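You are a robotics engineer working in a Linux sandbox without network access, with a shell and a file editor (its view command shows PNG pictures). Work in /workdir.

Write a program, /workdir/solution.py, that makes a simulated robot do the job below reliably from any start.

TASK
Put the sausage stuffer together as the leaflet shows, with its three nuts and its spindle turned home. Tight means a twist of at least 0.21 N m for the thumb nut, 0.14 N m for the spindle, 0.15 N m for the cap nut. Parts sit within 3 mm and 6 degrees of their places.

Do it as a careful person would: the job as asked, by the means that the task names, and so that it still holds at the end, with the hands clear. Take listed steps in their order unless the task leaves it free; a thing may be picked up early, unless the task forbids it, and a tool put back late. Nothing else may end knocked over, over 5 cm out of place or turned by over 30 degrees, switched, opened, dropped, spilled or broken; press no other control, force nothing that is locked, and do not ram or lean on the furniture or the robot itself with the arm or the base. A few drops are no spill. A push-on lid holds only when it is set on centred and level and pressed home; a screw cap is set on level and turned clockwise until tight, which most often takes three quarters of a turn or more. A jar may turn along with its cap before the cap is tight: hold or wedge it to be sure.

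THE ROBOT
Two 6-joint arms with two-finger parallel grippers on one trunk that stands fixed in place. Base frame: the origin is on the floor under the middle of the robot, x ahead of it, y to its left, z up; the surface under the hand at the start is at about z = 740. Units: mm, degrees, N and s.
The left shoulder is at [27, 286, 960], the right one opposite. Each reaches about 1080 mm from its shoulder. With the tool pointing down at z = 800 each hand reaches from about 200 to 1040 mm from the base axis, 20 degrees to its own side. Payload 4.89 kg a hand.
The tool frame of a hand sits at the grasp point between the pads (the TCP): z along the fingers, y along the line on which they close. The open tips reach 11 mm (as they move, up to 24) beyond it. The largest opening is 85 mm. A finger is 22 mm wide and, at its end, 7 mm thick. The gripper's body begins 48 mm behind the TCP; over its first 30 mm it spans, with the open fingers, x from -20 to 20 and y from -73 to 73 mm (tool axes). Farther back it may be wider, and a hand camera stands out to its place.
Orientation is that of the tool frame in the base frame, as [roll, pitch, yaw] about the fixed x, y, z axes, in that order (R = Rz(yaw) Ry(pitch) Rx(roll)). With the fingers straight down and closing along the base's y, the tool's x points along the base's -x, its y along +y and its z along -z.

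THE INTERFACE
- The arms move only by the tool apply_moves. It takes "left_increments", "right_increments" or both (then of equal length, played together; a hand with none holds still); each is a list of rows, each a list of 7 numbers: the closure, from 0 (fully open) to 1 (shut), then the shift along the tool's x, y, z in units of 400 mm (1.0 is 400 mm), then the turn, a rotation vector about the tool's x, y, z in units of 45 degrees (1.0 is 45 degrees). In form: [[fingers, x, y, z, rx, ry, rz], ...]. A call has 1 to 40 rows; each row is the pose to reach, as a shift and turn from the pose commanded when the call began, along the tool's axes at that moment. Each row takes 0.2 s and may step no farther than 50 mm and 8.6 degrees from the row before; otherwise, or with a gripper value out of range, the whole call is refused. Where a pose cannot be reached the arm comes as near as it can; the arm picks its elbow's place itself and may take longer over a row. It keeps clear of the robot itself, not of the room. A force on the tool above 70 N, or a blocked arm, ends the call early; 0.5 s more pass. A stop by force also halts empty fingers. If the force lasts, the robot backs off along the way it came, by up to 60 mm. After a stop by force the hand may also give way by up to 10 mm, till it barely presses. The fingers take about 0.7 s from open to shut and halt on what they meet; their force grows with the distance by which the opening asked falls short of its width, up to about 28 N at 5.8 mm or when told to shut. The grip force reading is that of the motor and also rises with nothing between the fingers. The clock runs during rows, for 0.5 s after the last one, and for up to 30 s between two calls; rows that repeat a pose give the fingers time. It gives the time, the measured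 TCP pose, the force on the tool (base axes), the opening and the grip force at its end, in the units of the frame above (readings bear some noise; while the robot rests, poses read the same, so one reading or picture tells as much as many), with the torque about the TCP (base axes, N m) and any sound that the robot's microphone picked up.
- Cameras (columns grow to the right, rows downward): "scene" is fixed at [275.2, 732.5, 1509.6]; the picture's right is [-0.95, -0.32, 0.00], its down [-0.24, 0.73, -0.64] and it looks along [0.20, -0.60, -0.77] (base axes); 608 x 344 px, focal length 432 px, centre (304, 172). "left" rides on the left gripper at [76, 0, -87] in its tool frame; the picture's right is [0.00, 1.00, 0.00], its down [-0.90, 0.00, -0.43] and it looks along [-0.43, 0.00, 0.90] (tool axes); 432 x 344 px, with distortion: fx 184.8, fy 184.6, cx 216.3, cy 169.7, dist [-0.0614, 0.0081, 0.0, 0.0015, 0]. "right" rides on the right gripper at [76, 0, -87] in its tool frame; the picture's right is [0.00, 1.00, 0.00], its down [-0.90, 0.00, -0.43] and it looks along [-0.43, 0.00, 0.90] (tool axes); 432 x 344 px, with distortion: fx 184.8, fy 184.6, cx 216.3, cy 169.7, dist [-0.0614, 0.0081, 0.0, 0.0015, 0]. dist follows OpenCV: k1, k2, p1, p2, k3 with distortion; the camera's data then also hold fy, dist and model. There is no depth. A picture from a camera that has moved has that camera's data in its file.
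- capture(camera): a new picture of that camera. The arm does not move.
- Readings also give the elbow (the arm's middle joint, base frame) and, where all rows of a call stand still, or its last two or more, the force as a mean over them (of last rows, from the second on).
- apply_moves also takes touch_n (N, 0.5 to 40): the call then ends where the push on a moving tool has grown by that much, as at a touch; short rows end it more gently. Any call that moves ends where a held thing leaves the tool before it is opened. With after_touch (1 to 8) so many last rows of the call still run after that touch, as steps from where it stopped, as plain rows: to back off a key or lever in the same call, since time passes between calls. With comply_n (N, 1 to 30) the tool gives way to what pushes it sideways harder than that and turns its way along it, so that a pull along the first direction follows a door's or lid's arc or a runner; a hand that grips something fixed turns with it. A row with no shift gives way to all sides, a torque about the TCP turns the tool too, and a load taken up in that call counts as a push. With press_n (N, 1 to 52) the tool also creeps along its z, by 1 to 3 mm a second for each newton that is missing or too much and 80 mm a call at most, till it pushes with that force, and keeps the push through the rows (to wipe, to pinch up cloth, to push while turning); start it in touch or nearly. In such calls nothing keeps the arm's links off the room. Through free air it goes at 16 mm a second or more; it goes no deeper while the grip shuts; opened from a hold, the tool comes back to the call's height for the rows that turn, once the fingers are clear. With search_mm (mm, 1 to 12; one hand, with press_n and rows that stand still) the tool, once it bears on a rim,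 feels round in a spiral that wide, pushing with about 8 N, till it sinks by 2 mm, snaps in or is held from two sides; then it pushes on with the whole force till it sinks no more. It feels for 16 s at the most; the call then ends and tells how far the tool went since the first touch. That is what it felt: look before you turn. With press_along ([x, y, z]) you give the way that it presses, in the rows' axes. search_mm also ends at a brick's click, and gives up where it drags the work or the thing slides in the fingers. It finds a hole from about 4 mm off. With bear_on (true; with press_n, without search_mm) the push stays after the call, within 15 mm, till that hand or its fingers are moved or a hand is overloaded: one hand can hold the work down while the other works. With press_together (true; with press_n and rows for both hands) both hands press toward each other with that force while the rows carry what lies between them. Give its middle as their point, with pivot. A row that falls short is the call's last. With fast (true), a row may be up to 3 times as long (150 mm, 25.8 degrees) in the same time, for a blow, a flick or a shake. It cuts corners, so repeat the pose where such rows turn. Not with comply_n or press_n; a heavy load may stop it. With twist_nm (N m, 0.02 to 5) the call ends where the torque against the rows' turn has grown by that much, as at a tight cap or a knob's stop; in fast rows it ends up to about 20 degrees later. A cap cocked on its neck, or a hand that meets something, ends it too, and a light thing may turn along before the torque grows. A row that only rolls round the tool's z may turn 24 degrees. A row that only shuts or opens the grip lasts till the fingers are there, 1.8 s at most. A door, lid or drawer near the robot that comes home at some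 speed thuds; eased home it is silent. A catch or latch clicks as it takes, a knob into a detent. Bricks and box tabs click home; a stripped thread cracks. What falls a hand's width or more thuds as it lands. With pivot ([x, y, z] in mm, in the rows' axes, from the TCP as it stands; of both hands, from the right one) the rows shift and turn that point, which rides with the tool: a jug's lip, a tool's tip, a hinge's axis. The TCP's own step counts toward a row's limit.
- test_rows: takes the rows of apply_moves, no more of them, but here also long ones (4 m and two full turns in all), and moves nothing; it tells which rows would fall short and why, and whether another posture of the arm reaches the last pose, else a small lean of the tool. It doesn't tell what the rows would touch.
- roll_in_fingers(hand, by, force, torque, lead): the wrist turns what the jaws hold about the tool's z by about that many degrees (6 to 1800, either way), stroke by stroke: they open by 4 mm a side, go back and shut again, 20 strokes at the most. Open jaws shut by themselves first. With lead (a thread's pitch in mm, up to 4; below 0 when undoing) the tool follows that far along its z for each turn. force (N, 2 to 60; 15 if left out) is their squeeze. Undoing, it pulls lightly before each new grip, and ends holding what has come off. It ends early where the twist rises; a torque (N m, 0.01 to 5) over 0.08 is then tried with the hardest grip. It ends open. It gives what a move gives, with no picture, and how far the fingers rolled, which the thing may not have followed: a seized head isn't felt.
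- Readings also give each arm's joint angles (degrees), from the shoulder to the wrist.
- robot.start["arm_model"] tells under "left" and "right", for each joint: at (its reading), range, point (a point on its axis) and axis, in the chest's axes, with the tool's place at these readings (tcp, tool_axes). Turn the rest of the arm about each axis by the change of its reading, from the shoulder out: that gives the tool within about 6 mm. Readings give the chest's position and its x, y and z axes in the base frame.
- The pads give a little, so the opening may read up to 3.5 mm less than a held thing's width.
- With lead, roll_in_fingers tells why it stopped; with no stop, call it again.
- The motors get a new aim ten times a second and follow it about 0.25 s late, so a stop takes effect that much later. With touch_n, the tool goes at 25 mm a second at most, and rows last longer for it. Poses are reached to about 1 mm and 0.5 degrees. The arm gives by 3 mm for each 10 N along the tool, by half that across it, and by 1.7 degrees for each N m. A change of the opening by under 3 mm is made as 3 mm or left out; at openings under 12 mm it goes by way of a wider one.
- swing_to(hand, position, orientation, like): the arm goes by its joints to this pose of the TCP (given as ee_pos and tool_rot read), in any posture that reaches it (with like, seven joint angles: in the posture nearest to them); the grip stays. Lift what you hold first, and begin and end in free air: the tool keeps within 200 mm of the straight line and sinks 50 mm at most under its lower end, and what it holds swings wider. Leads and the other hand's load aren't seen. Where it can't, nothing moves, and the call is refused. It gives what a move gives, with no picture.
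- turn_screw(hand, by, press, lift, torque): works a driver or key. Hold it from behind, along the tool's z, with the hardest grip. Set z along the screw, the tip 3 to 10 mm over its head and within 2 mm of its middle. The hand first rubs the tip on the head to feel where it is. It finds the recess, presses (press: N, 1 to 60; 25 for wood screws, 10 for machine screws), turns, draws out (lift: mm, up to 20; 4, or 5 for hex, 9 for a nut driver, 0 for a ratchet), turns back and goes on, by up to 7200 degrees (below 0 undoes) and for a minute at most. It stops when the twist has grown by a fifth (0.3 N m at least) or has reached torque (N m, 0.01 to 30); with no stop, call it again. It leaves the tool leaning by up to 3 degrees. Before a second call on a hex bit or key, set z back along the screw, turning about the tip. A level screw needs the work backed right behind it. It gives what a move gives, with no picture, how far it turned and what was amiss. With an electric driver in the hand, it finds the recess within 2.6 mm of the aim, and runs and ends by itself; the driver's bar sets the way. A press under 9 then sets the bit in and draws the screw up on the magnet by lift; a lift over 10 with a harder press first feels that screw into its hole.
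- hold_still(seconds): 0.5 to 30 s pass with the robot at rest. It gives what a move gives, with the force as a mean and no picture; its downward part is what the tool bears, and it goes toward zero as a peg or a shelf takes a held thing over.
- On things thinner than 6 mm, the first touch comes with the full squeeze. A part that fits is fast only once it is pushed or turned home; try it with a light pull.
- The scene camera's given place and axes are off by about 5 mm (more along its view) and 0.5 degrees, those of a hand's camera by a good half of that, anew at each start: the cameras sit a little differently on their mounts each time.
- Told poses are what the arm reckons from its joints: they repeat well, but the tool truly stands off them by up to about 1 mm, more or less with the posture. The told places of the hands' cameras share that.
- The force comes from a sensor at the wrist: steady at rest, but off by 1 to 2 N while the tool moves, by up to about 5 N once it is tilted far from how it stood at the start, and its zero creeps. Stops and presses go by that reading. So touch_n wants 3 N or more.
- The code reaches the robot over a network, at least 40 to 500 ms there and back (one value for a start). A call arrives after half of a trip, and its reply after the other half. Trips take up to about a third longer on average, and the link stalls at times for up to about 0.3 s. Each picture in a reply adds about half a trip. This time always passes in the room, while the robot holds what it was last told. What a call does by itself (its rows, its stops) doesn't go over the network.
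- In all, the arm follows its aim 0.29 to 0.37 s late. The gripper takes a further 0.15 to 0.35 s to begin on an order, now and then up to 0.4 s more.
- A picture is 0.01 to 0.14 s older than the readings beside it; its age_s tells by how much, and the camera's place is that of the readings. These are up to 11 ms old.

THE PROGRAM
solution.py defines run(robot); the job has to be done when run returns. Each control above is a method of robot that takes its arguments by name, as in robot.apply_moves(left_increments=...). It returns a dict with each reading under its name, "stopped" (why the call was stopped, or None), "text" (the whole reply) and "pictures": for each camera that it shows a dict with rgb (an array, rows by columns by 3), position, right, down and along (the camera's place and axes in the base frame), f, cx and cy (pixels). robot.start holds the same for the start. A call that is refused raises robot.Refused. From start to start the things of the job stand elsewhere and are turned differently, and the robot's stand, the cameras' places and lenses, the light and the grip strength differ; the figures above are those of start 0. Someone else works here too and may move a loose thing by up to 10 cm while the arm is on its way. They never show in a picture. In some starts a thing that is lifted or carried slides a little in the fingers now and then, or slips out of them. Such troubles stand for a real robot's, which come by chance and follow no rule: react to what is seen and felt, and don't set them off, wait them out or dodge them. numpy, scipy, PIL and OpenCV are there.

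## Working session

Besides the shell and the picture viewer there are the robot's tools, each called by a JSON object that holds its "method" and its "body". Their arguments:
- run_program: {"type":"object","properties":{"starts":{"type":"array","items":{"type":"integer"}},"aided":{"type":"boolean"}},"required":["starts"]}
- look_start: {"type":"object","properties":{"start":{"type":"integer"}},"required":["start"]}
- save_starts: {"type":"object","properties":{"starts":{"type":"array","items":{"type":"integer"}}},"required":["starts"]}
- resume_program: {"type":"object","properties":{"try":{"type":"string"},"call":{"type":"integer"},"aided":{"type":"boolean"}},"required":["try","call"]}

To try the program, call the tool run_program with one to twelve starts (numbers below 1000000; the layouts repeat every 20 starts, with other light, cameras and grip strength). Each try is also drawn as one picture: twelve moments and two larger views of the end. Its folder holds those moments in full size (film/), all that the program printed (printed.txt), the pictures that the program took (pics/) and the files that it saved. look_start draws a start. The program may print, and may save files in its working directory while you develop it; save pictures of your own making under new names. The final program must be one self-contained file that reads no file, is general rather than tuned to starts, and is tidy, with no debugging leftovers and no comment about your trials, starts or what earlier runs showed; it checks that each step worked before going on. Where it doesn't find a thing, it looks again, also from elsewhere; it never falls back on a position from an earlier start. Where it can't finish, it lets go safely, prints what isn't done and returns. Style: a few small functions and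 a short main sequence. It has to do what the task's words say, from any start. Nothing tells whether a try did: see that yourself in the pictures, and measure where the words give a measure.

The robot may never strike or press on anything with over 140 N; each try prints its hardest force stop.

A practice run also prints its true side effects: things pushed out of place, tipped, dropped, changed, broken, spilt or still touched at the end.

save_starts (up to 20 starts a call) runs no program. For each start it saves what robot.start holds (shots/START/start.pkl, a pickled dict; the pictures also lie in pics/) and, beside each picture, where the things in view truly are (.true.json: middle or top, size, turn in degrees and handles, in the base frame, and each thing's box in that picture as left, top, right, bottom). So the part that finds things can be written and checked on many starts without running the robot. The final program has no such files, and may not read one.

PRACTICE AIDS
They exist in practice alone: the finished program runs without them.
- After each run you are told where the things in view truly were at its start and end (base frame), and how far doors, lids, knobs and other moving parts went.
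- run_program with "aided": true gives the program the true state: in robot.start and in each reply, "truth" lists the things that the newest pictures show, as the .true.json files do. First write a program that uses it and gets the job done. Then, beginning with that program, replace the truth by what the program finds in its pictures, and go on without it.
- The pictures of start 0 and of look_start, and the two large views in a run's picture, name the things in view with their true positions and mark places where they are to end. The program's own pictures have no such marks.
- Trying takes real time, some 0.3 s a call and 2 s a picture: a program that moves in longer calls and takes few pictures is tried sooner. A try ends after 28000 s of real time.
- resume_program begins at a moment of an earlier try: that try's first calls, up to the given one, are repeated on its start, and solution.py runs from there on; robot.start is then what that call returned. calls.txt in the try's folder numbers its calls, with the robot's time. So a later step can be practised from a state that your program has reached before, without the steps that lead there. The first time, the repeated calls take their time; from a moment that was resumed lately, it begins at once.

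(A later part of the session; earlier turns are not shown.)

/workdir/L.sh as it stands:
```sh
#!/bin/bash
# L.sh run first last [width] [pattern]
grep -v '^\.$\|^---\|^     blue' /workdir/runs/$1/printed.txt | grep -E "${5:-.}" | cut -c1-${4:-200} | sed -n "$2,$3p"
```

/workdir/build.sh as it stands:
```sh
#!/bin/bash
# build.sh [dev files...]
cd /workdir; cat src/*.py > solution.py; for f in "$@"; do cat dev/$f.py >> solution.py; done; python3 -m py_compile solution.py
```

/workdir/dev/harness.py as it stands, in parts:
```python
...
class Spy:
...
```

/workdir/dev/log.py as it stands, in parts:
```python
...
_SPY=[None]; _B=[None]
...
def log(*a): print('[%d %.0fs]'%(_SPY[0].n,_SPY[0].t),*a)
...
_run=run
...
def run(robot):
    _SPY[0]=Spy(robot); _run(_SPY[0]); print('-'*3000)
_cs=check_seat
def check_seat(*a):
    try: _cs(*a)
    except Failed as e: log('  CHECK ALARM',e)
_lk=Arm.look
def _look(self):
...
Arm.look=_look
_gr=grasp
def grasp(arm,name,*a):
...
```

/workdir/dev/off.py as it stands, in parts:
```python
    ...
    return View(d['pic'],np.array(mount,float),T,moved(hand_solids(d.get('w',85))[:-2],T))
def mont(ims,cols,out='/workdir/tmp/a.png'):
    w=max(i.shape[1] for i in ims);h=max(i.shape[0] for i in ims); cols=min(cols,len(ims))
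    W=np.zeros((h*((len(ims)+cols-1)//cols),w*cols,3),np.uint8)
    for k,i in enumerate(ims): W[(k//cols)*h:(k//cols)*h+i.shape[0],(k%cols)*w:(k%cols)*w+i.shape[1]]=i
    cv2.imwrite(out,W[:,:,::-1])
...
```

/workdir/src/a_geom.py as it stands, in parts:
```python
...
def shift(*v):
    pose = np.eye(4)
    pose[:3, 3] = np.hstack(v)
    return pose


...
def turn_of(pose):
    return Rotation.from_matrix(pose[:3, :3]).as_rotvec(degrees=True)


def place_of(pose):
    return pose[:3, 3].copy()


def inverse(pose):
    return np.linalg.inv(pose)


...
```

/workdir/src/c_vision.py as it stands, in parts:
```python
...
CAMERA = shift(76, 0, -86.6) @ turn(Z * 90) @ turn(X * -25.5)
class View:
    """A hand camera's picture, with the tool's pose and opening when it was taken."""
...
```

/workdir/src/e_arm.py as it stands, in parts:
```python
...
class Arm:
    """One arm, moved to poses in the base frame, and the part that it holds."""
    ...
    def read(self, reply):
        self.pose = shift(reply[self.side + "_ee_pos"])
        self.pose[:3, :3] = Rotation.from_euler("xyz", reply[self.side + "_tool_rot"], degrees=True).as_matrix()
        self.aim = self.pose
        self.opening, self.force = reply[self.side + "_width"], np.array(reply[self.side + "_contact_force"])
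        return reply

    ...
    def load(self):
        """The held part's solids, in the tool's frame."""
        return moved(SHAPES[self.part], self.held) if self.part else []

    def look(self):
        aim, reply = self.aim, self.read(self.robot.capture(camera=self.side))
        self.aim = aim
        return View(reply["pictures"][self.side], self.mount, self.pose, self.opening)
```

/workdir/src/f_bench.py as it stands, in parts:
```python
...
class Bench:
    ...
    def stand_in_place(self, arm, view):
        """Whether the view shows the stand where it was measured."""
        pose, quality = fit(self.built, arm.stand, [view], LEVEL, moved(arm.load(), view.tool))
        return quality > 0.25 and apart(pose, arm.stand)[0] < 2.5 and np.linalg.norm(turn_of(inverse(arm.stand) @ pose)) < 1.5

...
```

```bash
cd /workdir && cat runs/017_start19/pics/068_left.json | head -c 900; echo; python3 - <<'P'
import pickle,glob,json,numpy as np
exec(open('src/a_geom.py').read()); exec(open('src/b_parts.py').read()); exec(open('src/c_vision.py').read())
np.set_printoptions(precision=2,suppress=True)
def cam(j):
    c=shift(j['position']); c[:3,:3]=np.array([j['right'],j['down'],j['along']]).T; return c
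for s in (0,7,19,3):
    st=pickle.load(open('shots/%d/start.pkl'%s,'rb'))
    for side in('left','right'):
        T=shift(st[side+'_ee_pos']); T[:3,:3]=Rotation.from_euler('xyz',st[side+'_tool_rot'],degrees=True).as_matrix()
        d=inverse(T)@cam(st['pictures'][side])@inverse(CAMERA); print(s,side,place_of(d),turn_of(d))
run='017_start19'
js={f:json.load(open(f)) for f in sorted(glob.glob('runs/%s/pics/*.json'%run)) if 'true' not in f and 'scene' not in f}
P=np.array([j['position'] for j in js.values()]); names=list(js)
for f in sorted(glob.glob('runs/%s/d*.pkl'%run))[:16]:
    d=pickle.load(open(f,'rb')); T=d['view']['tool']; k=np.linalg.norm(P-place_of(T@CAMERA),axis=1).argmin()
    e=cam(js[names[k]])@inverse(CAMERA); print(d['label'],place_of(e)-place_of(T),turn_of(e@inverse(T)))
P
```

```text
{"position": [436.9, 82.7, 1071.8], "right": [-0.3085, 0.9512, -0.0068], "down": [0.8582, 0.2814, 0.4294], "along": [0.4104, 0.1266, -0.9031], "f": 184.8, "cx": 216.3, "cy": 169.7, "fy": 184.6, "dist": [-0.0614, 0.0081, 0.0, 0.0015, 0], "model": "radial", "age_s": 0.043}
0 left [0.62 1.21 0.11] [-0.05  0.08  0.09]
0 right [ 0.56  1.48 -0.16] [-0.07  0.04  0.09]
7 left [0.75 0.86 0.04] [ 0.01  0.03 -0.06]
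7 right [ 0.43  1.84 -0.09] [ 0.02  0.01 -0.05]
19 left [ 0.14  0.7  -0.04] [ 0.03 -0.11  0.11]
19 right [ 0.24  1.55 -0.37] [ 0.04 -0.07  0.13]
3 left [ 0.67 -0.79 -0.04] [ 0.02  0.04 -0.1 ]
3 right [ 1.58 -0.81 -0.32] [ 0.07 -0.01 -0.11]
measure_stand stand 0.72 [0.51 1.49 0.3 ] [-0.06 -0.12 -0.09]
measure_stand stand 0.68 [ 0.08  0.51 -0.15] [-0.04 -0.06 -0.14]
rec tube 0.49 [0.32 0.46 0.07] [-0.05 -0.12 -0.12]
rec tube 0.49 [-0.09  1.14  0.04] [-0.01 -0.13 -0.15]
grasp tube 0.72 [ 0.14  0.94 -0.03] [-0.03 -0.09 -0.13]
held tube 0.68 [-0.32  0.75  0.11] [-0.08 -0.06 -0.13]
stand_in_place stand 0.62 [-0.32  0.75  0.11] [-0.08 -0.06 -0.13]
measure_stand stand 0.63 [ 0.12  0.55 -0.11] [-0.04 -0.12 -0.09]
held tube 0.69 [-0.42  0.75  0.2 ] [-0.03 -0.06 -0.11]
check_seat tube 0.78 [-0.22  0.6  -0.23] [-0.05 -0.08 -0.13]
rec clip 0.36 [0.21 0.56 0.08] [-0.07 -0.09 -0.09]
rec clip 0.36 [-0.17  1.2  -0.  ] [ 0.01 -0.05 -0.15]
grasp clip 0.83 [ 0.31  0.84 -0.24] [-0.11 -0.06 -0.13]
held clip 0.69 [ 0.02  0.93 -0.04] [ 0.01 -0.11 -0.07]
stand_in_place stand 0.68 [ 0.02  0.93 -0.04] [ 0.01 -0.11 -0.07]
held clip 0.74 [-0.32  1.34  0.23] [ 0.04 -0.11 -0.07]
```

```bash
cd /workdir && python3 - <<'P'
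def sub(f,a,b):
    s=open(f).read(); assert s.count(a)==1,(f,a,s.count(a)); open(f,'w').write(s.replace(a,b))
sub('src/e_arm.py','''        aim, reply = self.aim, self.read(self.robot.capture(camera=self.side))
        self.aim = aim
        return View(reply["pictures"][self.side], self.mount, self.pose, self.opening)''','''        return View(self.robot.capture(camera=self.side)["pictures"][self.side], self.mount, self.pose, self.opening)''')
s=open('dev/log.py').read()
a=s.index('_lk=Arm.look'); b=s.index('_gr=grasp')
s=s[:a]+s[b:]
s=s.replace("_SPY[0]=Spy(robot); _run(_SPY[0]); print('-'*3000)","""_SPY[0]=Spy(robot)
    try: _run(_SPY[0])
    except Exception:
        import traceback; print('CRASH',traceback.format_exc())
    print('-'*3000)""")
open('dev/log.py','w').write(s)
import cv2,numpy as np
cv2.imwrite('tmp/a.png',np.hstack([cv2.imread(f) for f in('runs/017_start19/d007.png','runs/017_start7/d011.png','runs/017_start19/d002.png')]))
P
./build.sh harness log && echo ok
```

```text
ok
```

View /workdir/tmp/a.png

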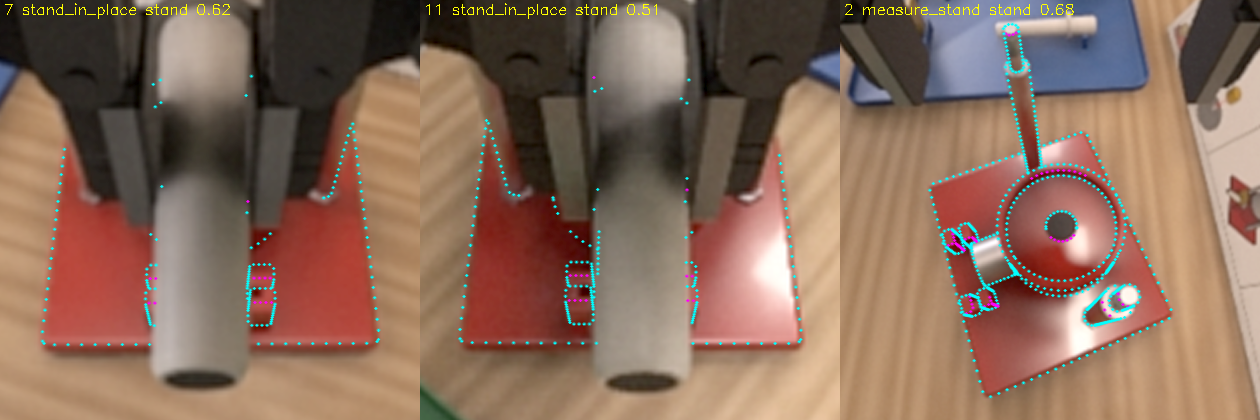

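```bash
cd /workdir && sed -i 's/apart(pose, arm.stand)\[0\] < 2.5 and np.linalg.norm(turn_of(inverse(arm.stand) @ pose)) < 1.5/apart(pose, arm.stand)[0] < 6 and np.linalg.norm(turn_of(inverse(arm.stand) @ pose)) < 2.5/' src/f_bench.py && ./build.sh harness log && python3 -m pyflakes solution.py 2>/dev/null | head
```

```text
(no output)
```

{"method": "run_program", "body": {"starts": [19,2,7,1,4,6], "aided": true}}

```text
start 19: the program ran to its end; ended at 1554 s after 499 calls; force stops 0; side effects: none; picture: runs/019_start19/film.png
truly, at the start (base frame, mm): stuffer stand middle [622.0, 142.0, 833.0], turned -72.0 degrees; sealing ring middle [495.0, 499.0, 754.0], turned -90.0 degrees; filled barrel middle [672.0, 496.0, 786.0], turned -125.0 degrees; piston middle [482.0, -79.0, 763.0], turned -95.0 degrees; barrel cover middle [671.0, -97.0, 755.0], turned -95.0 degrees; yoke middle [607.0, -252.0, 752.0], turned -5.0 degrees; hand grip middle [575.0, -83.0, 752.0], turned -95.0 degrees; stuffing tube middle [635.0, 376.0, 764.0], turned -90.0 degrees; locking clip middle [496.0, 374.0, 773.0], turned -90.0 degrees; thumb nut middle [464.0, -173.0, 750.0], turned -95.0 degrees; thumb nut middle [451.0, -231.0, 750.0], turned -143.0 degrees; spindle middle [570.0, -162.0, 793.0], turned -95.0 degrees; cap nut middle [619.0, -167.0, 752.0], turned -6.0 degrees; salt shaker middle [850.0, -620.0, 898.0], turned -90.0 degrees; spindle tray middle [570.0, -157.0, 753.0], turned -95.0 degrees; sausage stuffer leaflet middle [873.0, 178.0, 873.0], turned -90.0 degrees
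truly, at the end (base frame, mm): stuffer stand middle [621.0, 142.0, 833.0], turned -72.0 degrees; filled barrel middle [638.0, 147.0, 839.0], turned -152.0 degrees; barrel cover middle [638.0, 147.0, 887.0], turned -60.0 degrees; yoke middle [639.0, 147.0, 906.0], turned 108.0 degrees; hand grip middle [639.0, 148.0, 971.0], turned -73.0 degrees; stuffing tube middle [547.0, 117.0, 771.0], turned -71.0 degrees; locking clip middle [565.0, 122.0, 783.0], turned 108.0 degrees; thumb nut middle [618.0, 210.0, 921.0], turned -88.0 degrees; thumb nut middle [659.0, 85.0, 921.0], turned -138.0 degrees; cap nut middle [639.0, 147.0, 988.0], turned 13.0 degrees; barrel tray middle [581.0, 440.0, 752.0], turned -90.0 degrees; spindle tray middle [570.0, -157.0, 753.0], turned -95.0 degrees
--------------------------------------------------------------------------------------------------------------------------------------------------------------------------------------------------------------------------------------------------------------------------------------------------------------------------------------------------------------------------------------------------------------------------------------------------------------------------------------------------------------------------------------------------------------------------------------------------------------------------------------------------------------------------------------------------------------------------------------------------------------------------------------------------------------------------------------------------------------------------------------------------------------------------------------------------------------------------------------------------------------------------------------------------------------------------------------------------------------------------------------------------------------------------------------------------------------------------------------------------------------------------------------------------------------------------------------------------------------------------------------------------------------------------------------------------------------------------------------------------------------------------------------------------------------------------------------------------------------------------------------------------------------------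-------------------------------------------------------------------------------------------------------------------------------------------------------------------------------------------------------------------------------------------------------------------------------------------------------------------------------------------------------------------------------------------------------------------------------------------------------------------------------------------------------------------------------------------------------------------------------------------------------------------------------------------------------------------------------------------------------------------------------------------------------------------------------------------------------------------------------------------------------------------------------------------------------------------------------

start 2: the program ran to its end; ended at 2105 s after 648 calls; force stops 0; side effects: none; picture: runs/019_start2/film.png
truly, at the start (base frame, mm): stuffer stand middle [436.0, 59.0, 833.0], turned 24.0 degrees; sealing ring middle [345.0, 385.0, 754.0], turned -90.0 degrees; filled barrel middle [500.0, 385.0, 786.0], turned -90.0 degrees; piston middle [323.0, -153.0, 763.0], turned -87.0 degrees; barrel cover middle [513.0, -144.0, 755.0], turned -87.0 degrees; yoke middle [472.0, -307.0, 752.0], turned 4.0 degrees; hand grip middle [416.0, -144.0, 752.0], turned -87.0 degrees; stuffing tube middle [495.0, 239.0, 757.0], turned -148.0 degrees; locking clip middle [345.0, 260.0, 773.0], turned -90.0 degrees; thumb nut middle [319.0, -249.0, 750.0], turned -87.0 degrees; thumb nut middle [344.0, -345.0, 750.0], turned 168.0 degrees; spindle middle [412.0, -255.0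, 756.0], turned -100.0 degrees; cap nut middle [567.0, -226.0, 752.0], turned 138.0 degrees; sausage stuffer leaflet middle [723.0, 6.0, 873.0], turned -86.0 degrees; salt shaker middle [700.0, -720.0, 898.0], turned -90.0 degrees; spindle tray middle [422.0, -218.0, 753.0], turned -87.0 degrees
truly, at the end (base frame, mm): stuffer stand middle [399.0, 135.0, 833.0], turned -12.0 degrees; filled barrel middle [403.0, 152.0, 839.0], turned -162.0 degrees; piston middle [403.0, 153.0, 871.0], turned -117.0 degrees; barrel cover middle [403.0, 152.0, 887.0], turned -100.0 degrees; yoke middle [403.0, 152.0, 906.0], turned -12.0 degrees; hand grip middle [403.0, 152.0, 971.0], turned -55.0 degrees; stuffing tube middle [383.0, 58.0, 771.0], turned -10.0 degrees; locking clip middle [388.0, 77.0, 783.0], turned -12.0 degrees; thumb nut middle [467.0, 138.0, 921.0], turned -114.0 degrees; thumb nut middle [338.0, 166.0, 921.0], turned 158.0 degrees; spindle middle [403.0, 152.0, 940.0], turned -166.0 degrees; cap nut middle [403.0, 152.0, 988.0], turned 89.0 degrees; spindle tray middle [424.0, -217.0, 753.0], turned -87.0 degrees; barrel tray middle [443.0, 373.0, 752.0], turned -96.0 degrees
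------------------------------------------------------------------------------------------------------------------------------------------------------------------------------------------------------------------------------------------------------------------------------------------------------------------------------------------------------------------------------------------------------------------------------------------------------------------------------------------------------------------------------------------------------------------------------------------------------------------------------------------------------------------------------------------------------------------------------------------------------------------------------------------------------------------------------------------------------------------------------------------------------------------------------------------------------------------------------------------------------------------------------------------------------------------------------------------------------------------------------------------------------------------------------------------------------------------------------------------------------------------------------------------------------------------------------------------------------------------------------------------------------------------------------------------------------------------------------------------------------------------------------------------------------------------------------------------------------------------------------------------------------------------------------------------------------------------------------------------------------------------------------------------------------------------------------------------------------------------------------------------------------------------------------------------------------------------------------------------------------------------------------------------------------------------------------------------------------------------------------------------------------------------------------------------------------------------------------------------------------------------------------------------------------------------------------------------------------------------------------------------------------------------------------------------------------------------------------------------------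---------------------------------------------------------------------------------------------------

start 7: the program ran to its end; ended at 537 s after 202 calls; force stops 0; side effects: none; picture: runs/019_start7/film.png
truly, at the start (base frame, mm): stuffer stand middle [523.0, 38.0, 833.0], turned 37.0 degrees; sealing ring middle [436.0, 398.0, 754.0], turned -88.0 degrees; filled barrel middle [562.0, 370.0, 786.0], turned 21.0 degrees; piston middle [425.0, -171.0, 763.0], turned -91.0 degrees; barrel cover middle [615.0, -178.0, 755.0], turned -91.0 degrees; yoke middle [587.0, -346.0, 752.0], turned -171.0 degrees; hand grip middle [518.0, -170.0, 752.0], turned -91.0 degrees; stuffing tube middle [579.0, 280.0, 764.0], turned -87.0 degrees; locking clip middle [441.0, 273.0, 773.0], turned -88.0 degrees; thumb nut middle [413.0, -266.0, 750.0], turned -91.0 degrees; thumb nut middle [388.0, -360.0, 750.0], turned -139.0 degrees; spindle middle [506.0, -277.0, 756.0], turned -105.0 degrees; cap nut middle [563.0, -259.0, 752.0], turned -11.0 degrees; sausage stuffer leaflet middle [821.0, 81.0, 873.0], turned -93.0 degrees; spindle tray middle [518.0, -244.0, 753.0], turned -91.0 degrees; barrel tray middle [523.0, 341.0, 752.0], turned -88.0 degrees
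truly, at the end (base frame, mm): stuffer stand middle [523.0, 38.0, 833.0], turned 37.0 degrees; sealing ring middle [513.0, 51.0, 794.0], turned 141.0 degrees; filled barrel middle [562.0, 376.0, 786.0], turned 22.0 degrees; piston middle [425.0, -171.0, 763.0], turned -91.0 degrees; barrel cover middle [615.0, -178.0, 755.0], turned -91.0 degrees; yoke middle [587.0, -346.0, 752.0], turned -171.0 degrees; hand grip middle [518.0, -170.0, 752.0], turned -91.0 degrees; stuffing tube middle [570.0, -25.0, 771.0], turned 37.0 degrees; locking clip middle [559.0, -10.0, 783.0], turned 37.0 degrees; thumb nut middle [413.0, -266.0, 750.0], turned -91.0 degrees; thumb nut middle [388.0, -360.0, 750.0], turned -139.0 degrees; spindle middle [506.0, -277.0, 756.0], turned -105.0 degrees; cap nut middle [563.0, -259.0, 752.0], turned -11.0 degrees; spindle tray middle [518.0, -244.0, 753.0], turned -91.0 degrees; barrel tray middle [523.0, 342.0, 752.0], turned -88.0 degrees
-----------------------------------------------------------------------------------------------------------------------------------------------------------------------------------------------------------------------------------------------------------------------------------------------------------------------------------------------------------------------------------------------------------------------------------------------------------------------------------------------------------------------------------------------------------------------------------------------------------------------------------------------------------------------------------------------------------------------------------------------------------------------------------------------------------------------------------------------------------------------------------------------------------------------------------------------------------------------------------------------------------------------------------------------------------------------------------------------------------------------------------------------------------------------------------------------------------------------------------------------------------------------------------------------------------------------------------------------------------------------------------------------------------------------------------------------------------------------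----------------------------------------------------------------------------------------------------------------------------------------------------------------------------------------------------------------------------------------------------------------------------------------------------------------------------------------------------------------------------------------------------------------------------------------------------------------------------------------------------------------------------------------------------------------------------------------------------------------------------------------------------------------------------------------------------------------------------------------------------------------------------------------------------------------------------------------------------------------------------------------------------------------------------------------------------------------------------------------------------------------------------------------------------------------------------------------------------------------------------

start 1: the program ran to its end; ended at 727 s after 248 calls; force stops 0; side effects: none; picture: runs/019_start1/film.png
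truly, at the start (base frame, mm): stuffer stand middle [502.0, 184.0, 833.0], turned -73.0 degrees; sealing ring middle [435.0, 537.0, 754.0], turned -87.0 degrees; filled barrel middle [561.0, 515.0, 786.0], turned -106.0 degrees; piston middle [435.0, -15.0, 763.0], turned -90.0 degrees; barrel cover middle [625.0, -17.0, 755.0], turned -90.0 degrees; yoke middle [600.0, -252.0, 748.0], turned 174.0 degrees; hand grip middle [528.0, -11.0, 752.0], turned -90.0 degrees; stuffing tube middle [580.0, 421.0, 764.0], turned -87.0 degrees; locking clip middle [442.0, 413.0, 773.0], turned -87.0 degrees; thumb nut middle [447.0, -96.0, 750.0], turned -17.0 degrees; thumb nut middle [459.0, -184.0, 750.0], turned 24.0 degrees; spindle middle [662.0, -95.0, 759.0], turned -177.0 degrees; cap nut middle [605.0, -116.0, 752.0], turned 162.0 degrees; spindle tray middle [530.0, -85.0, 753.0], turned -90.0 degrees; barrel tray middle [523.0, 482.0, 752.0], turned -87.0 degrees; sausage stuffer leaflet middle [814.0, 174.0, 873.0], turned -93.0 degrees
truly, at the end (base frame, mm): stuffer stand middle [503.0, 185.0, 833.0], turned -73.0 degrees; sealing ring middle [435.0, 538.0, 754.0], turned -87.0 degrees; filled barrel middle [561.0, 517.0, 786.0], turned -106.0 degrees; piston middle [435.0, -15.0, 763.0], turned -90.0 degrees; barrel cover middle [625.0, -17.0, 755.0], turned -90.0 degrees; yoke middle [600.0, -252.0, 748.0], turned 174.0 degrees; hand grip middle [528.0, -11.0, 752.0], turned -90.0 degrees; stuffing tube middle [428.0, 162.0, 771.0], turned -73.0 degrees; locking clip middle [405.0, 391.0, 746.0], turned 87.0 degrees; thumb nut middle [447.0, -96.0, 750.0], turned -17.0 degrees; thumb nut middle [459.0, -184.0, 750.0], turned 24.0 degrees; spindle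 middle [662.0, -95.0, 759.0], turned -177.0 degrees; cap nut middle [605.0, -116.0, 752.0], turned 162.0 degrees; barrel tray middle [523.0, 483.0, 752.0], turned -87.0 degrees
--------------------------------------------------------------------------------------------------------------------------------------------------------------------------------------------------------------------------------------------------------------------------------------------------------------------------------------------------------------------------------------------------------------------------------------------------------------------------------------------------------------------------------------------------------------------------------------------------------------------------------------------------------------------------------------------------------------------------------------------------------------------------------------------------------------------------------------------------------------------------------------------------------------------------------------------------------------------------------------------------------------------------------------------------------------------------------------------------------------------------------------------------------------------------------------------------------------------------------------------------------------------------------------------------------------------------------------------------------------------------------------------------------------------------------------------------------------------------------------------------------------------------------------------------------------------------------------------------------------------------------------------------------------------------------------------------------------------------------------------------------------------------------------------------------------------------------------------------------------------------------------------------------------------------------------------------------------------------------------------------------------------------------------------------------------------------------------------------------------------------------------------------------------------------------------------------------------------------------------------------------------------------------------------------------------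-------------------------------------------------------------------------------------------------------------------------------------------------------------------------------------------------------------------------------------------------------------------------------------

start 4: the program ran to its end; ended at 633 s after 264 calls; force stops 0; side effects: none; picture: runs/019_start4/film.png
truly, at the start (base frame, mm): stuffer stand middle [463.0, 136.0, 833.0], turned 21.0 degrees; sealing ring middle [345.0, 485.0, 754.0], turned -90.0 degrees; filled barrel middle [502.0, 446.0, 786.0], turned 63.0 degrees; piston middle [335.0, -66.0, 763.0], turned -92.0 degrees; barrel cover middle [524.0, -76.0, 755.0], turned -92.0 degrees; yoke middle [468.0, -234.0, 752.0], turned -2.0 degrees; hand grip middle [428.0, -66.0, 752.0], turned -92.0 degrees; stuffing tube middle [476.0, 302.0, 761.0], turned 53.0 degrees; locking clip middle [345.0, 360.0, 773.0], turned -90.0 degrees; thumb nut middle [292.0, -154.0, 750.0], turned -179.0 degrees; thumb nut middle [346.0, -250.0, 750.0], turned 14.0 degrees; spindle middle [359.0, -142.0, 756.0], turned 143.0 degrees; cap nut middle [558.0, -159.0, 752.0], turned 6.0 degrees; sausage stuffer leaflet middle [722.0, 179.0, 873.0], turned -93.0 degrees; spindle tray middle [427.0, -140.0, 753.0], turned -92.0 degrees; barrel tray middle [430.0, 425.0, 752.0], turned -90.0 degrees
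truly, at the end (base frame, mm): stuffer stand middle [463.0, 137.0, 833.0], turned 21.0 degrees; sealing ring middle [345.0, 496.0, 754.0], turned -90.0 degrees; filled barrel middle [502.0, 447.0, 786.0], turned 63.0 degrees; piston middle [335.0, -66.0, 763.0], turned -92.0 degrees; barrel cover middle [524.0, -76.0, 755.0], turned -92.0 degrees; yoke middle [468.0, -234.0, 752.0], turned -2.0 degrees; hand grip middle [428.0, -66.0, 752.0], turned -92.0 degrees; stuffing tube middle [490.0, 63.0, 771.0], turned 20.0 degrees; locking clip middle [484.0, 82.0, 783.0], turned -159.0 degrees; thumb nut middle [292.0, -154.0, 750.0], turned -179.0 degrees; thumb nut middle [346.0, -250.0, 750.0], turned 14.0 degrees; spindle middle [359.0, -142.0, 756.0], turned 143.0 degrees; cap nut middle [558.0, -159.0, 752.0], turned 6.0 degrees; barrel tray middle [430.0, 426.0, 752.0], turned -90.0 degrees; spindle tray middle [427.0, -140.0, 753.0], turned -92.0 degrees; salt shaker middle [700.0, -620.0, 898.0], turned -90.0 degrees
-------------------------------------------------------------------------------------------------------------------------------------------------------------------------------------------------------------------------------------------------------------------------------------------------------------------------------------------------------------------------------------------------------------------------------------------------------------------------------------------------------------------------------------------------------------------------------------------------------------------------------------------------------------------------------------------------------------------------------------------------------------------------------------------------------------------------------------------------------------------------------------------------------------------------------------------------------------------------------------------------------------------------------------------------------------------------------------------------------------------------------------------------------------------------------------------------------------------------------------------------------------------------------------------------------------------------------------------------------------------------------------------------------------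--------------------------------------------------------------------------------------------------------------------------------------------------------------------------------------------------------------------------------------------------------------------------------------------------------------------------------------------------------------------------------------------------------------------------------------------------------------------------------------------------------------------------------------------------------------------------------------------------------------------------------------------------------------------------------------------------------------------------------------------------------------------------------------------------------------------------------------------------------------------------------------------------------------------------------------------------------------------------------------------------------------------------------------------------------------------------------------------------------------------------------------------------------------------------------------

start 6: the program ran to its end; ended at 678 s after 262 calls; force stops 2, the hardest at 70 N; side effects: none; picture: runs/019_start6/film.png
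truly, at the start (base frame, mm): stuffer stand middle [471.0, 237.0, 833.0], turned -105.0 degrees; sealing ring middle [395.0, 585.0, 754.0], turned -90.0 degrees; filled barrel middle [508.0, 572.0, 786.0], turned -66.0 degrees; piston middle [368.0, 30.0, 763.0], turned -91.0 degrees; barrel cover middle [558.0, 25.0, 755.0], turned -91.0 degrees; yoke middle [506.0, -134.0, 752.0], turned -1.0 degrees; hand grip middle [461.0, 32.0, 752.0], turned -91.0 degrees; stuffing tube middle [533.0, 461.0, 764.0], turned -90.0 degrees; locking clip middle [395.0, 460.0, 773.0], turned -90.0 degrees; thumb nut middle [357.0, -65.0, 750.0], turned -91.0 degrees; thumb nut middle [328.0, -161.0, 750.0], turned 54.0 degrees; spindle middle [409.0, -79.0, 756.0], turned 16.0 degrees; cap nut middle [533.0, -69.0, 752.0], turned 49.0 degrees; sausage stuffer leaflet middle [765.0, 279.0, 873.0], turned -92.0 degrees; spindle tray middle [462.0, -42.0, 753.0], turned -91.0 degrees; barrel tray middle [480.0, 525.0, 752.0], turned -90.0 degrees
truly, at the end (base frame, mm): stuffer stand middle [471.0, 237.0, 833.0], turned -105.0 degrees; sealing ring middle [397.0, 576.0, 754.0], turned -92.0 degrees; filled barrel middle [508.0, 572.0, 786.0], turned -66.0 degrees; piston middle [368.0, 30.0, 763.0], turned -91.0 degrees; barrel cover middle [558.0, 25.0, 755.0], turned -91.0 degrees; yoke middle [506.0, -134.0, 752.0], turned -1.0 degrees; hand grip middle [461.0, 32.0, 752.0], turned -91.0 degrees; stuffing tube middle [396.0, 256.0, 771.0], turned -104.0 degrees; locking clip middle [414.0, 251.0, 783.0], turned -105.0 degrees; thumb nut middle [357.0, -65.0, 750.0], turned -91.0 degrees; thumb nut middle [328.0, -161.0, 750.0], turned 54.0 degrees; spindle middle [409.0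, -79.0, 756.0], turned 16.0 degrees; cap nut middle [533.0, -69.0, 752.0], turned 49.0 degrees; barrel tray middle [481.0, 525.0, 752.0], turned -90.0 degrees; salt shaker middle [750.0, -520.0, 898.0], turned -90.0 degrees
---------------------------------------------------------------------------------------------------------------------------------------------------------------------------------------------------------------------------------------------------------------------------------------------------------------------------------------------------------------------------------------------------------------------------------------------------------------------------------------------------------------------------------------------------------------------------------------------------------------------------------------------------------------------------------------------------------------------------------------------------------------------------------------------------------------------------------------------------------------------------------------------------------------------------------------------------------------------------------------------------------------------------------------------------------------------------------------------------------------------------------------------------------------------------------------------------------------------------------------------------------------------------------------------------------------------------------------------------------------------------------------------------------------------------------------------------------------------------------------------------------------------------------------------------------------------------------------------------------------------------------------------------------------------------------------------------------------------------------------------------------------------------------------------------------------------------------------------------------------------------------------------------------------------------------------------------------------------------------------------------------------------------------------------------------------------------------------------------------------------------------------------------------------------------------------------------------------------------------------------------------------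------------------------------------------------------------------------------------------------------------------------------------------------------------------------------------------------------------------------------------------------------------------------------------------------------------------------------------
```

```bash
cd /workdir; for s in 19 2 7 1 4 6; do echo "== $s"; ./L.sh 019_start$s 1 400 150 '^[a-zA-Z]|ALARM|width ring|False|limit' | cut -c1-150 | uniq -c | head -24; done
```

```text
== 19
      1 [118 259s]   width ring 11.2
      1 [382 1179s]   push_in False left [ 0.3  0.7 -3.5] angle -2 gap 29.8
      1 [394 1204s]   push_in False left [-0.3 -0.2 -3.3] angle -2 gap 29.8
      1 [407 1228s]   push_in False left [ 0.3  0.4 -3.3] angle -2 gap 29.8
      1 the hand grip doesn't go into its seat
      1 The sausage stuffer is put together.
== 2
      1 something is in the left hand's way
      1 [161 432s]   width ring 11.2
      1 something is in the right hand's way
      1 [459 1371s]   push_in False left [ 1.6 -1.3 -4.3] angle 7 gap 30.0
      1 [473 1402s]   push_in False left [ 1.7 -1.4 -6.4] angle 7 gap 30.0
      1 the spindle slipped out of the fingers
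      1 The sausage stuffer is put together.
== 7
      1 [113 270s]   width ring 11.3
      1 the ring slipped out of the fingers
      4 the ring wasn't found
      1 Stopped: the ring wasn't found. Not put on: ring, barrel, piston, cover, yoke, thumb nut, thumb nut, spindle, hand grip, cap nut.
== 1
      1 [99 281s]   push_in False left [ 0.2 -3.3 -5.5] angle -56 gap 7.1
      1 [111 325s]   push_in False left [ 1.   0.4 -4.4] angle -56 gap 7.1
      1 [125 369s]   push_in False left [ 1.4 -0.3 -3.8] angle -56 gap 7.1
      1 the clip doesn't go into its seat
      4 the clip isn't where it was seen
      1 Stopped: the clip isn't where it was seen. Not put on: clip, ring, barrel, piston, cover, yoke, thumb nut, thumb nut, spindle, hand grip, cap nut.
== 4
      1 [113 255s]   width ring 0.0
      1 the fingers didn't get the ring
      1 [150 352s]   width ring 11.2
      1 the ring slipped out of the fingers
      1 [187 444s]   width ring 0.0
      1 the fingers didn't get the ring
      1 [224 534s]   width ring 0.0
      1 the fingers didn't get the ring
      1 [261 627s]   width ring 0.0
      1 the fingers didn't get the ring
      1 Stopped: the fingers didn't get the ring. Not put on: ring, barrel, piston, cover, yoke, thumb nut, thumb nut, spindle, hand grip, cap nut.
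== 6
      1 [115 286s]   width ring 11.2
      1     #116 apply left {} p=[394.9, 549.5, 780.7] f=[-4.5, -4.6, 14.7] t=[-0.02, -0.08, -0.03] w=0.0 :: stops so far: 1, the hardest at 70 N | stopped in
      1 the ring slipped out of the fingers
      1     #150 apply left {} p=[395.2, 552.3, 780.9] f=[-1.7, -2.6, 4.7] t=[0.11, -0.25, -0.01] w=0.0 :: stops so far: 2, the hardest at 70 N | stopped in r
      1 [150 384s]   width ring 0.0
      1 the fingers didn't get the ring
      1 [187 479s]   width ring 0.0
      1 the fingers didn't get the ring
      1 [224 576s]   width ring 0.0
      1 the fingers didn't get the ring
      1 [259 671s]   width ring 0.0
      1 the fingers didn't get the ring
      1 Stopped: the fingers didn't get the ring. Not put on: ring, barrel, piston, cover, yoke, thumb nut, thumb nut, spindle, hand grip, cap nut.
```

```bash
cd /workdir && for s in 19 2 7 1 4 6; do echo "== $s"; grep ' held ' runs/019_start$s/printed.txt | sed -E 's/ q[0-9.]+ .*err/ err/; s/ +/ /g; s/^\[([0-9]+) [0-9]+s\] held/\1/' | tr '\n' ';' ; echo; done
```

```text
== 19
56 tube err[-1.5 -0.6 -0.5] tilt5 w 18.2;61 tube err[-1. -1. -0.7] tilt5 w 18.2; #63 apply left {'press_n': 9, 'search_mm': 2} p=[539.1, 114.8, 788.9] f=[-0.9, -0.4, 0.5] t=[0.01, -0.06, -0.01] w=18.2 :: the left tool went since the first touch: [22.3, 7.6, 0.6] | stopped in row 3 (left hand): it sank and bears again, or is held from two sides; the commanded pose is now the measured one;91 clip err[-0.1 -0.3 -0.5] tilt0 w 5.0;96 clip err[-0.3 0.1 -1.3] tilt0 w 5.0;121 ring err[-0.7 -0.9 -0.4] tilt0 w 11.2;126 ring err[-0.2 -0.3 0.2] tilt0 w 11.2;148 barrel err[-0.1 -0.3 -0.4] tilt0 w 79.5;153 barrel err[-0.6 0.1 0.3] tilt0 w 79.5;181 piston err[-0.5 -0. -0.9] tilt0 w 21.4;186 piston err[-0.9 -0.1 -0.6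] tilt0 w 21.4;212 cover err[-0.5 0.2 -1.2] tilt0 w 39.3;217 cover err[-0.7 -0.7 -0.7] tilt0 w 39.3;241 yoke err[-0. 0.5 -1.1] tilt1 w 30.0;246 yoke err[-1. 0.7 -0.4] tilt0 w 30.0;270 thumb nut err[-0.4 -0.1 -0.8] tilt0 w 29.7;275 thumb nut err[-0.9 0.1 -0.5] tilt0 w 29.7;303 thumb nut err[-0.1 0.1 -0.9] tilt0 w 29.7;308 thumb nut err[-0.6 -0.5 -1.2] tilt0 w 29.7;338 spindle err[-0.3 -0.5 -0.7] tilt1 w 27.7;343 spindle err[-0.3 -0.4 -0.1] tilt1 w 27.7;374 hand grip err[-0.6 -0.7 3.2] tilt1 w 75.9;377 hand grip err[-1.2 -0. 3.2] tilt1 w 75.9; #379 apply right {'press_n': 9, 'search_mm': 2} p=[637.9, 147.2, 983.8] f=[-2.8, -1.3, 2.6] t=[-0.12, -0.11, -0.02] w=75.9 :: the right tool went since the first touch: [0.3, 0.3, -0.1] | stopped in row 3 (right hand): it sank and bears again, or is held from two sides; the commanded pose is now the measured one; #381 apply right {'press_n': 9, 'search_mm': 4} p=[637.0, 146.1, 983.6] f=[0.0, 1.8, 1.8] t=[-0.12, -0.14, -0.01] w=75.6 :: the right tool went since the first touch: [-0.9, -1.0, 0.0] | stopped in row 3 (right hand): it sank and bears again, or is held from two sides; the commanded pose is now the measured one;386 hand grip err[-0.8 -0.5 3.7] tilt1 w 75.6;389 hand grip err[-1.4 -0.2 2.9] tilt1 w 75.6; #391 apply right {'press_n': 9, 'search_mm': 2} p=[637.2, 146.0, 983.4] f=[0.8, 1.1, 0.7] t=[-0.03, 0.0, -0.01] w=75.6 :: the right tool went since the first touch: [-0.4, -0.6, 0.0] | stopped in row 3 (right hand): it sank and bears again, or is held from two sides; the commanded pose is now the measured one; #393 apply right {'press_n': 9, 'search_mm': 4} p=[637.6, 147.0, 983.4] f=[-0.1, 0.1, 1.4] t=[-0.05, 0.0, 0.0] w=75.6 :: the right tool went since the first touch: [0.5, 1.0, 0.0] | stopped in row 3 (right hand): it sank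 and bears again, or is held from two sides; the commanded pose is now the measured one;398 hand grip err[-0.8 -0.8 3.6] tilt1 w 75.6;402 hand grip err[-1.3 -0.2 2.9] tilt1 w 75.6; #404 apply right {'press_n': 9, 'search_mm': 2} p=[637.4, 147.2, 983.7] f=[-1.4, -0.7, 1.9] t=[-0.01, -0.08, -0.02] w=75.6 :: the right tool went since the first touch: [0.4, 0.8, 0.0] | stopped in row 3 (right hand): it sank and bears again, or is held from two sides; the commanded pose is now the measured one; #406 apply right {'press_n': 9, 'search_mm': 4} p=[636.9, 146.4, 983.4] f=[-0.2, 2.1, 1.1] t=[-0.17, -0.09, -0.01] w=75.6 :: the right tool went since the first touch: [-0.8, -1.0, 0.0] | stopped in row 3 (right hand): it sank and bears again, or is held from two sides; the commanded pose is now the measured one;452 hand grip err[-0.4 0.2 2.4] tilt0 w 75.2;457 hand grip err[-0.6 0.2 2.8] tilt0 w 75.2;481 cap nut err[-0.3 0.6 -1.1] tilt1 w 26.4;486 cap nut err[-0.6 0.2 -1.1] tilt1 w 26.4;
== 2
58 tube err[ 2.6 -5.7 -1.8] tilt10 w 17.6;103 tube err[-0.1 -0.9 0. ] tilt34 w 17.6;108 tube err[ 0.3 -0.3 -0.9] tilt34 w 17.6;134 clip err[ 0.2 0.6 -1.6] tilt0 w 4.8;139 clip err[ 0.6 0. -1.8] tilt0 w 4.8;164 ring err[ 0.6 -0.8 -0.9] tilt1 w 11.2;169 ring err[ 0.2 -0.5 -0.2] tilt0 w 11.2;199 barrel err[-0.6 -0.2 -1. ] tilt1 w 79.9;204 barrel err[ 0.4 -0.2 -0.5] tilt1 w 79.9;236 piston err[-0.1 -0.5 0.3] tilt1 w 22.0;241 piston err[ 0.6 -0.2 -0.5] tilt0 w 22.0;298 cover err[ 0.4 -0.2 -0.1] tilt1 w 38.8;303 cover err[ 0.6 0. -0.6] tilt0 w 38.8;327 yoke err[-0.3 0.3 -1.3] tilt0 w 30.0;330 yoke err[ 0.2 0. -1. ] tilt0 w 30.0;352 thumb nut err[ 0.9 0.5 -0.9] tilt0 w 29.3;357 thumb nut err[ 0.2 0.4 -0.5] tilt0 w 29.3;387 thumb nut err[0.6 0.1 1.5] tilt5 w 29.3;392 thumb nut err[ 0.6 -0.3 1.6] tilt4 w 29.3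;423 spindle err[ 0.3 -0.3 -5.5] tilt89 w 13.2;449 spindle err[-2.4 -0.1 5.3] tilt4 w 26.7;454 spindle err[-2.5 0.4 5.1] tilt3 w 26.7; #456 apply left {'press_n': 9, 'search_mm': 2} p=[427.1, 76.2, 990.1] f=[0.5, 0.3, 0.3] t=[-0.06, -0.09, 0.01] w=26.5 :: the left tool went since the first touch: [-0.4, 0.2, 0.0] | stopped in row 3 (left hand): it sank and bears again, or is held from two sides; the commanded pose is now the measured one; #458 apply left {'press_n': 9, 'search_mm': 4} p=[427.0, 76.3, 990.0] f=[0.8, 0.4, 0.3] t=[-0.03, -0.02, -0.02] w=26.5 :: the left tool went since the first touch: [-0.2, 0.1, 0.0] | stopped in row 3 (left hand): it sank and bears again, or is held from two sides; the commanded pose is now the measured one;463 spindle err[-1.8 0.5 6.6] tilt1 w 26.5;468 spindle err[-1.3 1. 6.8] tilt1 w 26.5; #470 apply left {'press_n': 9, 'search_mm': 2} p=[427.0, 76.3, 992.3] f=[0.8, -0.8, 0.6] t=[-0.07, -0.03, -0.01] w=26.5 :: the left tool went since the first touch: [-0.4, 0.3, 0.0] | stopped in row 3 (left hand): it sank and bears again, or is held from two sides; the commanded pose is now the measured one; #472 apply left {'press_n': 9, 'search_mm': 4} p=[426.9, 76.4, 992.1] f=[0.8, 0.5, -0.2] t=[-0.07, -0.05, -0.02] w=26.5 :: the left tool went since the first touch: [-0.2, 0.1, 0.0] | stopped in row 3 (left hand): it sank and bears again, or is held from two sides; the commanded pose is now the measured one;477 spindle err[-1.2 0.5 10.5] tilt1 w 25.6;482 spindle err[-1.4 0.7 10.1] tilt1 w 25.6;536 spindle err[-0.4 0.1 -0.7] tilt91 w 13.2;561 spindle err[ 0.6 -0.5 0.2] tilt0 w 27.6;566 spindle err[ 0.7 -0.1 0.5] tilt0 w 27.6;598 hand grip err[0.2 0.2 3.5] tilt1 w 74.3;603 hand grip err[-0. 0.1 3.7] tilt0 w 74.3; #605 apply right {'press_n': 9, 'search_mm':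 2} p=[403.3, 152.7, 983.8] f=[0.6, -0.9, 1.3] t=[0.0, 0.1, 0.0] w=74.3 :: the right tool went since the first touch: [-0.4, 0.9, 0.0] | stopped in row 3 (right hand): it sank and bears again, or is held from two sides; the commanded pose is now the measured one;630 cap nut err[ 0. -0.3 0.6] tilt0 w 26.5;635 cap nut err[-0.1 0.3 0.3] tilt0 w 26.5;
== 7
56 tube err[ 0.5 -0.6 -1.1] tilt5 w 18.0;61 tube err[ 1. -0.6 -1.3] tilt6 w 18.0;86 clip err[-0.1 0.3 -1.6] tilt1 w 4.8;91 clip err[ 0. 0.4 -1.4] tilt0 w 4.8;116 ring err[1.1 0.6 0.7] tilt1 w 11.3; #119 apply left {} p=[491.1, 79.1, 834.4] f=[0.5, 0.1, 0.3] t=[0.0, 0.11, -0.02] w=0.0 :: stopped in row 3 (left hand): the held thing left the tool; the commanded pose is now the measured one;
== 1
56 tube err[-1.4 -0.3 -0.8] tilt5 w 18.1;61 tube err[-1.3 -0.4 -1.2] tilt5 w 18.1;89 clip err[0.3 0.2 6.5] tilt0 w 4.8;94 clip err[-0. -0.2 6.4] tilt0 w 4.8; #96 apply left {'press_n': 9, 'search_mm': 2} p=[446.6, 166.4, 827.0] f=[-0.2, 0.3, 0.8] t=[-0.08, 0.05, -0.01] w=4.8 :: the left tool went since the first touch: [0.1, -0.8, 0.0] | stopped in row 3 (left hand): it sank and bears again, or is held from two sides; the commanded pose is now the measured one;103 clip err[ 0.3 -0.1 5. ] tilt1 w 4.8;106 clip err[ 0.1 -0.2 5. ] tilt1 w 4.8; #110 apply left {'press_n': 9, 'search_mm': 4} p=[444.9, 166.1, 825.2] f=[1.3, 0.4, 0.0] t=[0.02, 0.06, -0.03] w=5.2 :: the left tool went since the first touch: [-3.0, -1.1, -0.1] | stopped in row 3 (left hand): it sank and bears again, or is held from two sides; the commanded pose is now the measured one;115 clip err[-0.2 0.3 4. ] tilt1 w 4.8;120 clip err[0.2 0.3 3.9] tilt0 w 4.8; #122 apply left {'press_n': 9, 'search_mm': 2} p=[446.4, 166.6, 824.6] f=[0.9, 0.6, 1.4] t=[-0.02, 0.15, -0.15] w=5.2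 :: the left tool went since the first touch: [-0.4, -0.8, -0.3] | stopped in row 3 (left hand): it sank and bears again, or is held from two sides; the commanded pose is now the measured one; #124 apply left {'press_n': 9, 'search_mm': 4} p=[444.4, 166.9, 824.6] f=[1.8, -0.1, 0.7] t=[0.08, 0.02, -0.08] w=5.2 :: the left tool went since the first touch: [-2.0, 0.2, -0.1] | stopped in row 3 (left hand): it sank and bears again, or is held from two sides; the commanded pose is now the measured one;
== 4
54 tube err[ 0.8 -1.5 0. ] tilt6 w 17.3;59 tube err[ 1.6 -4. 0.7] tilt8 w 17.3; #61 apply left {'press_n': 9, 'search_mm': 2} p=[501.4, 38.5, 791.0] f=[1.0, -1.3, 0.3] t=[0.03, 0.11, 0.02] w=17.3 :: the left tool went since the first touch: [-9.4, 23.1, 0.8] | stopped in row 3 (left hand): it sank and bears again, or is held from two sides; the commanded pose is now the measured one;88 clip err[ 1. -0.1 0. ] tilt0 w 4.8;93 clip err[ 0.8 -0.3 -0.6] tilt0 w 4.8; #151 apply left {} p=[344.8, 522.1, 867.1] f=[0.8, -0.3, 0.6] t=[0.05, 0.14, 0.02] w=0.0 :: stopped in row 3 (left hand): the held thing left the tool; the commanded pose is now the measured one;
== 6
56 tube err[-0.4 0.7 -0.4] tilt5 w 17.9;61 tube err[-0.6 0.1 0. ] tilt5 w 17.9;88 clip err[-0.4 0.2 -0.8] tilt0 w 4.8;93 clip err[-0.3 -0.2 -0.2] tilt0 w 4.8;
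```

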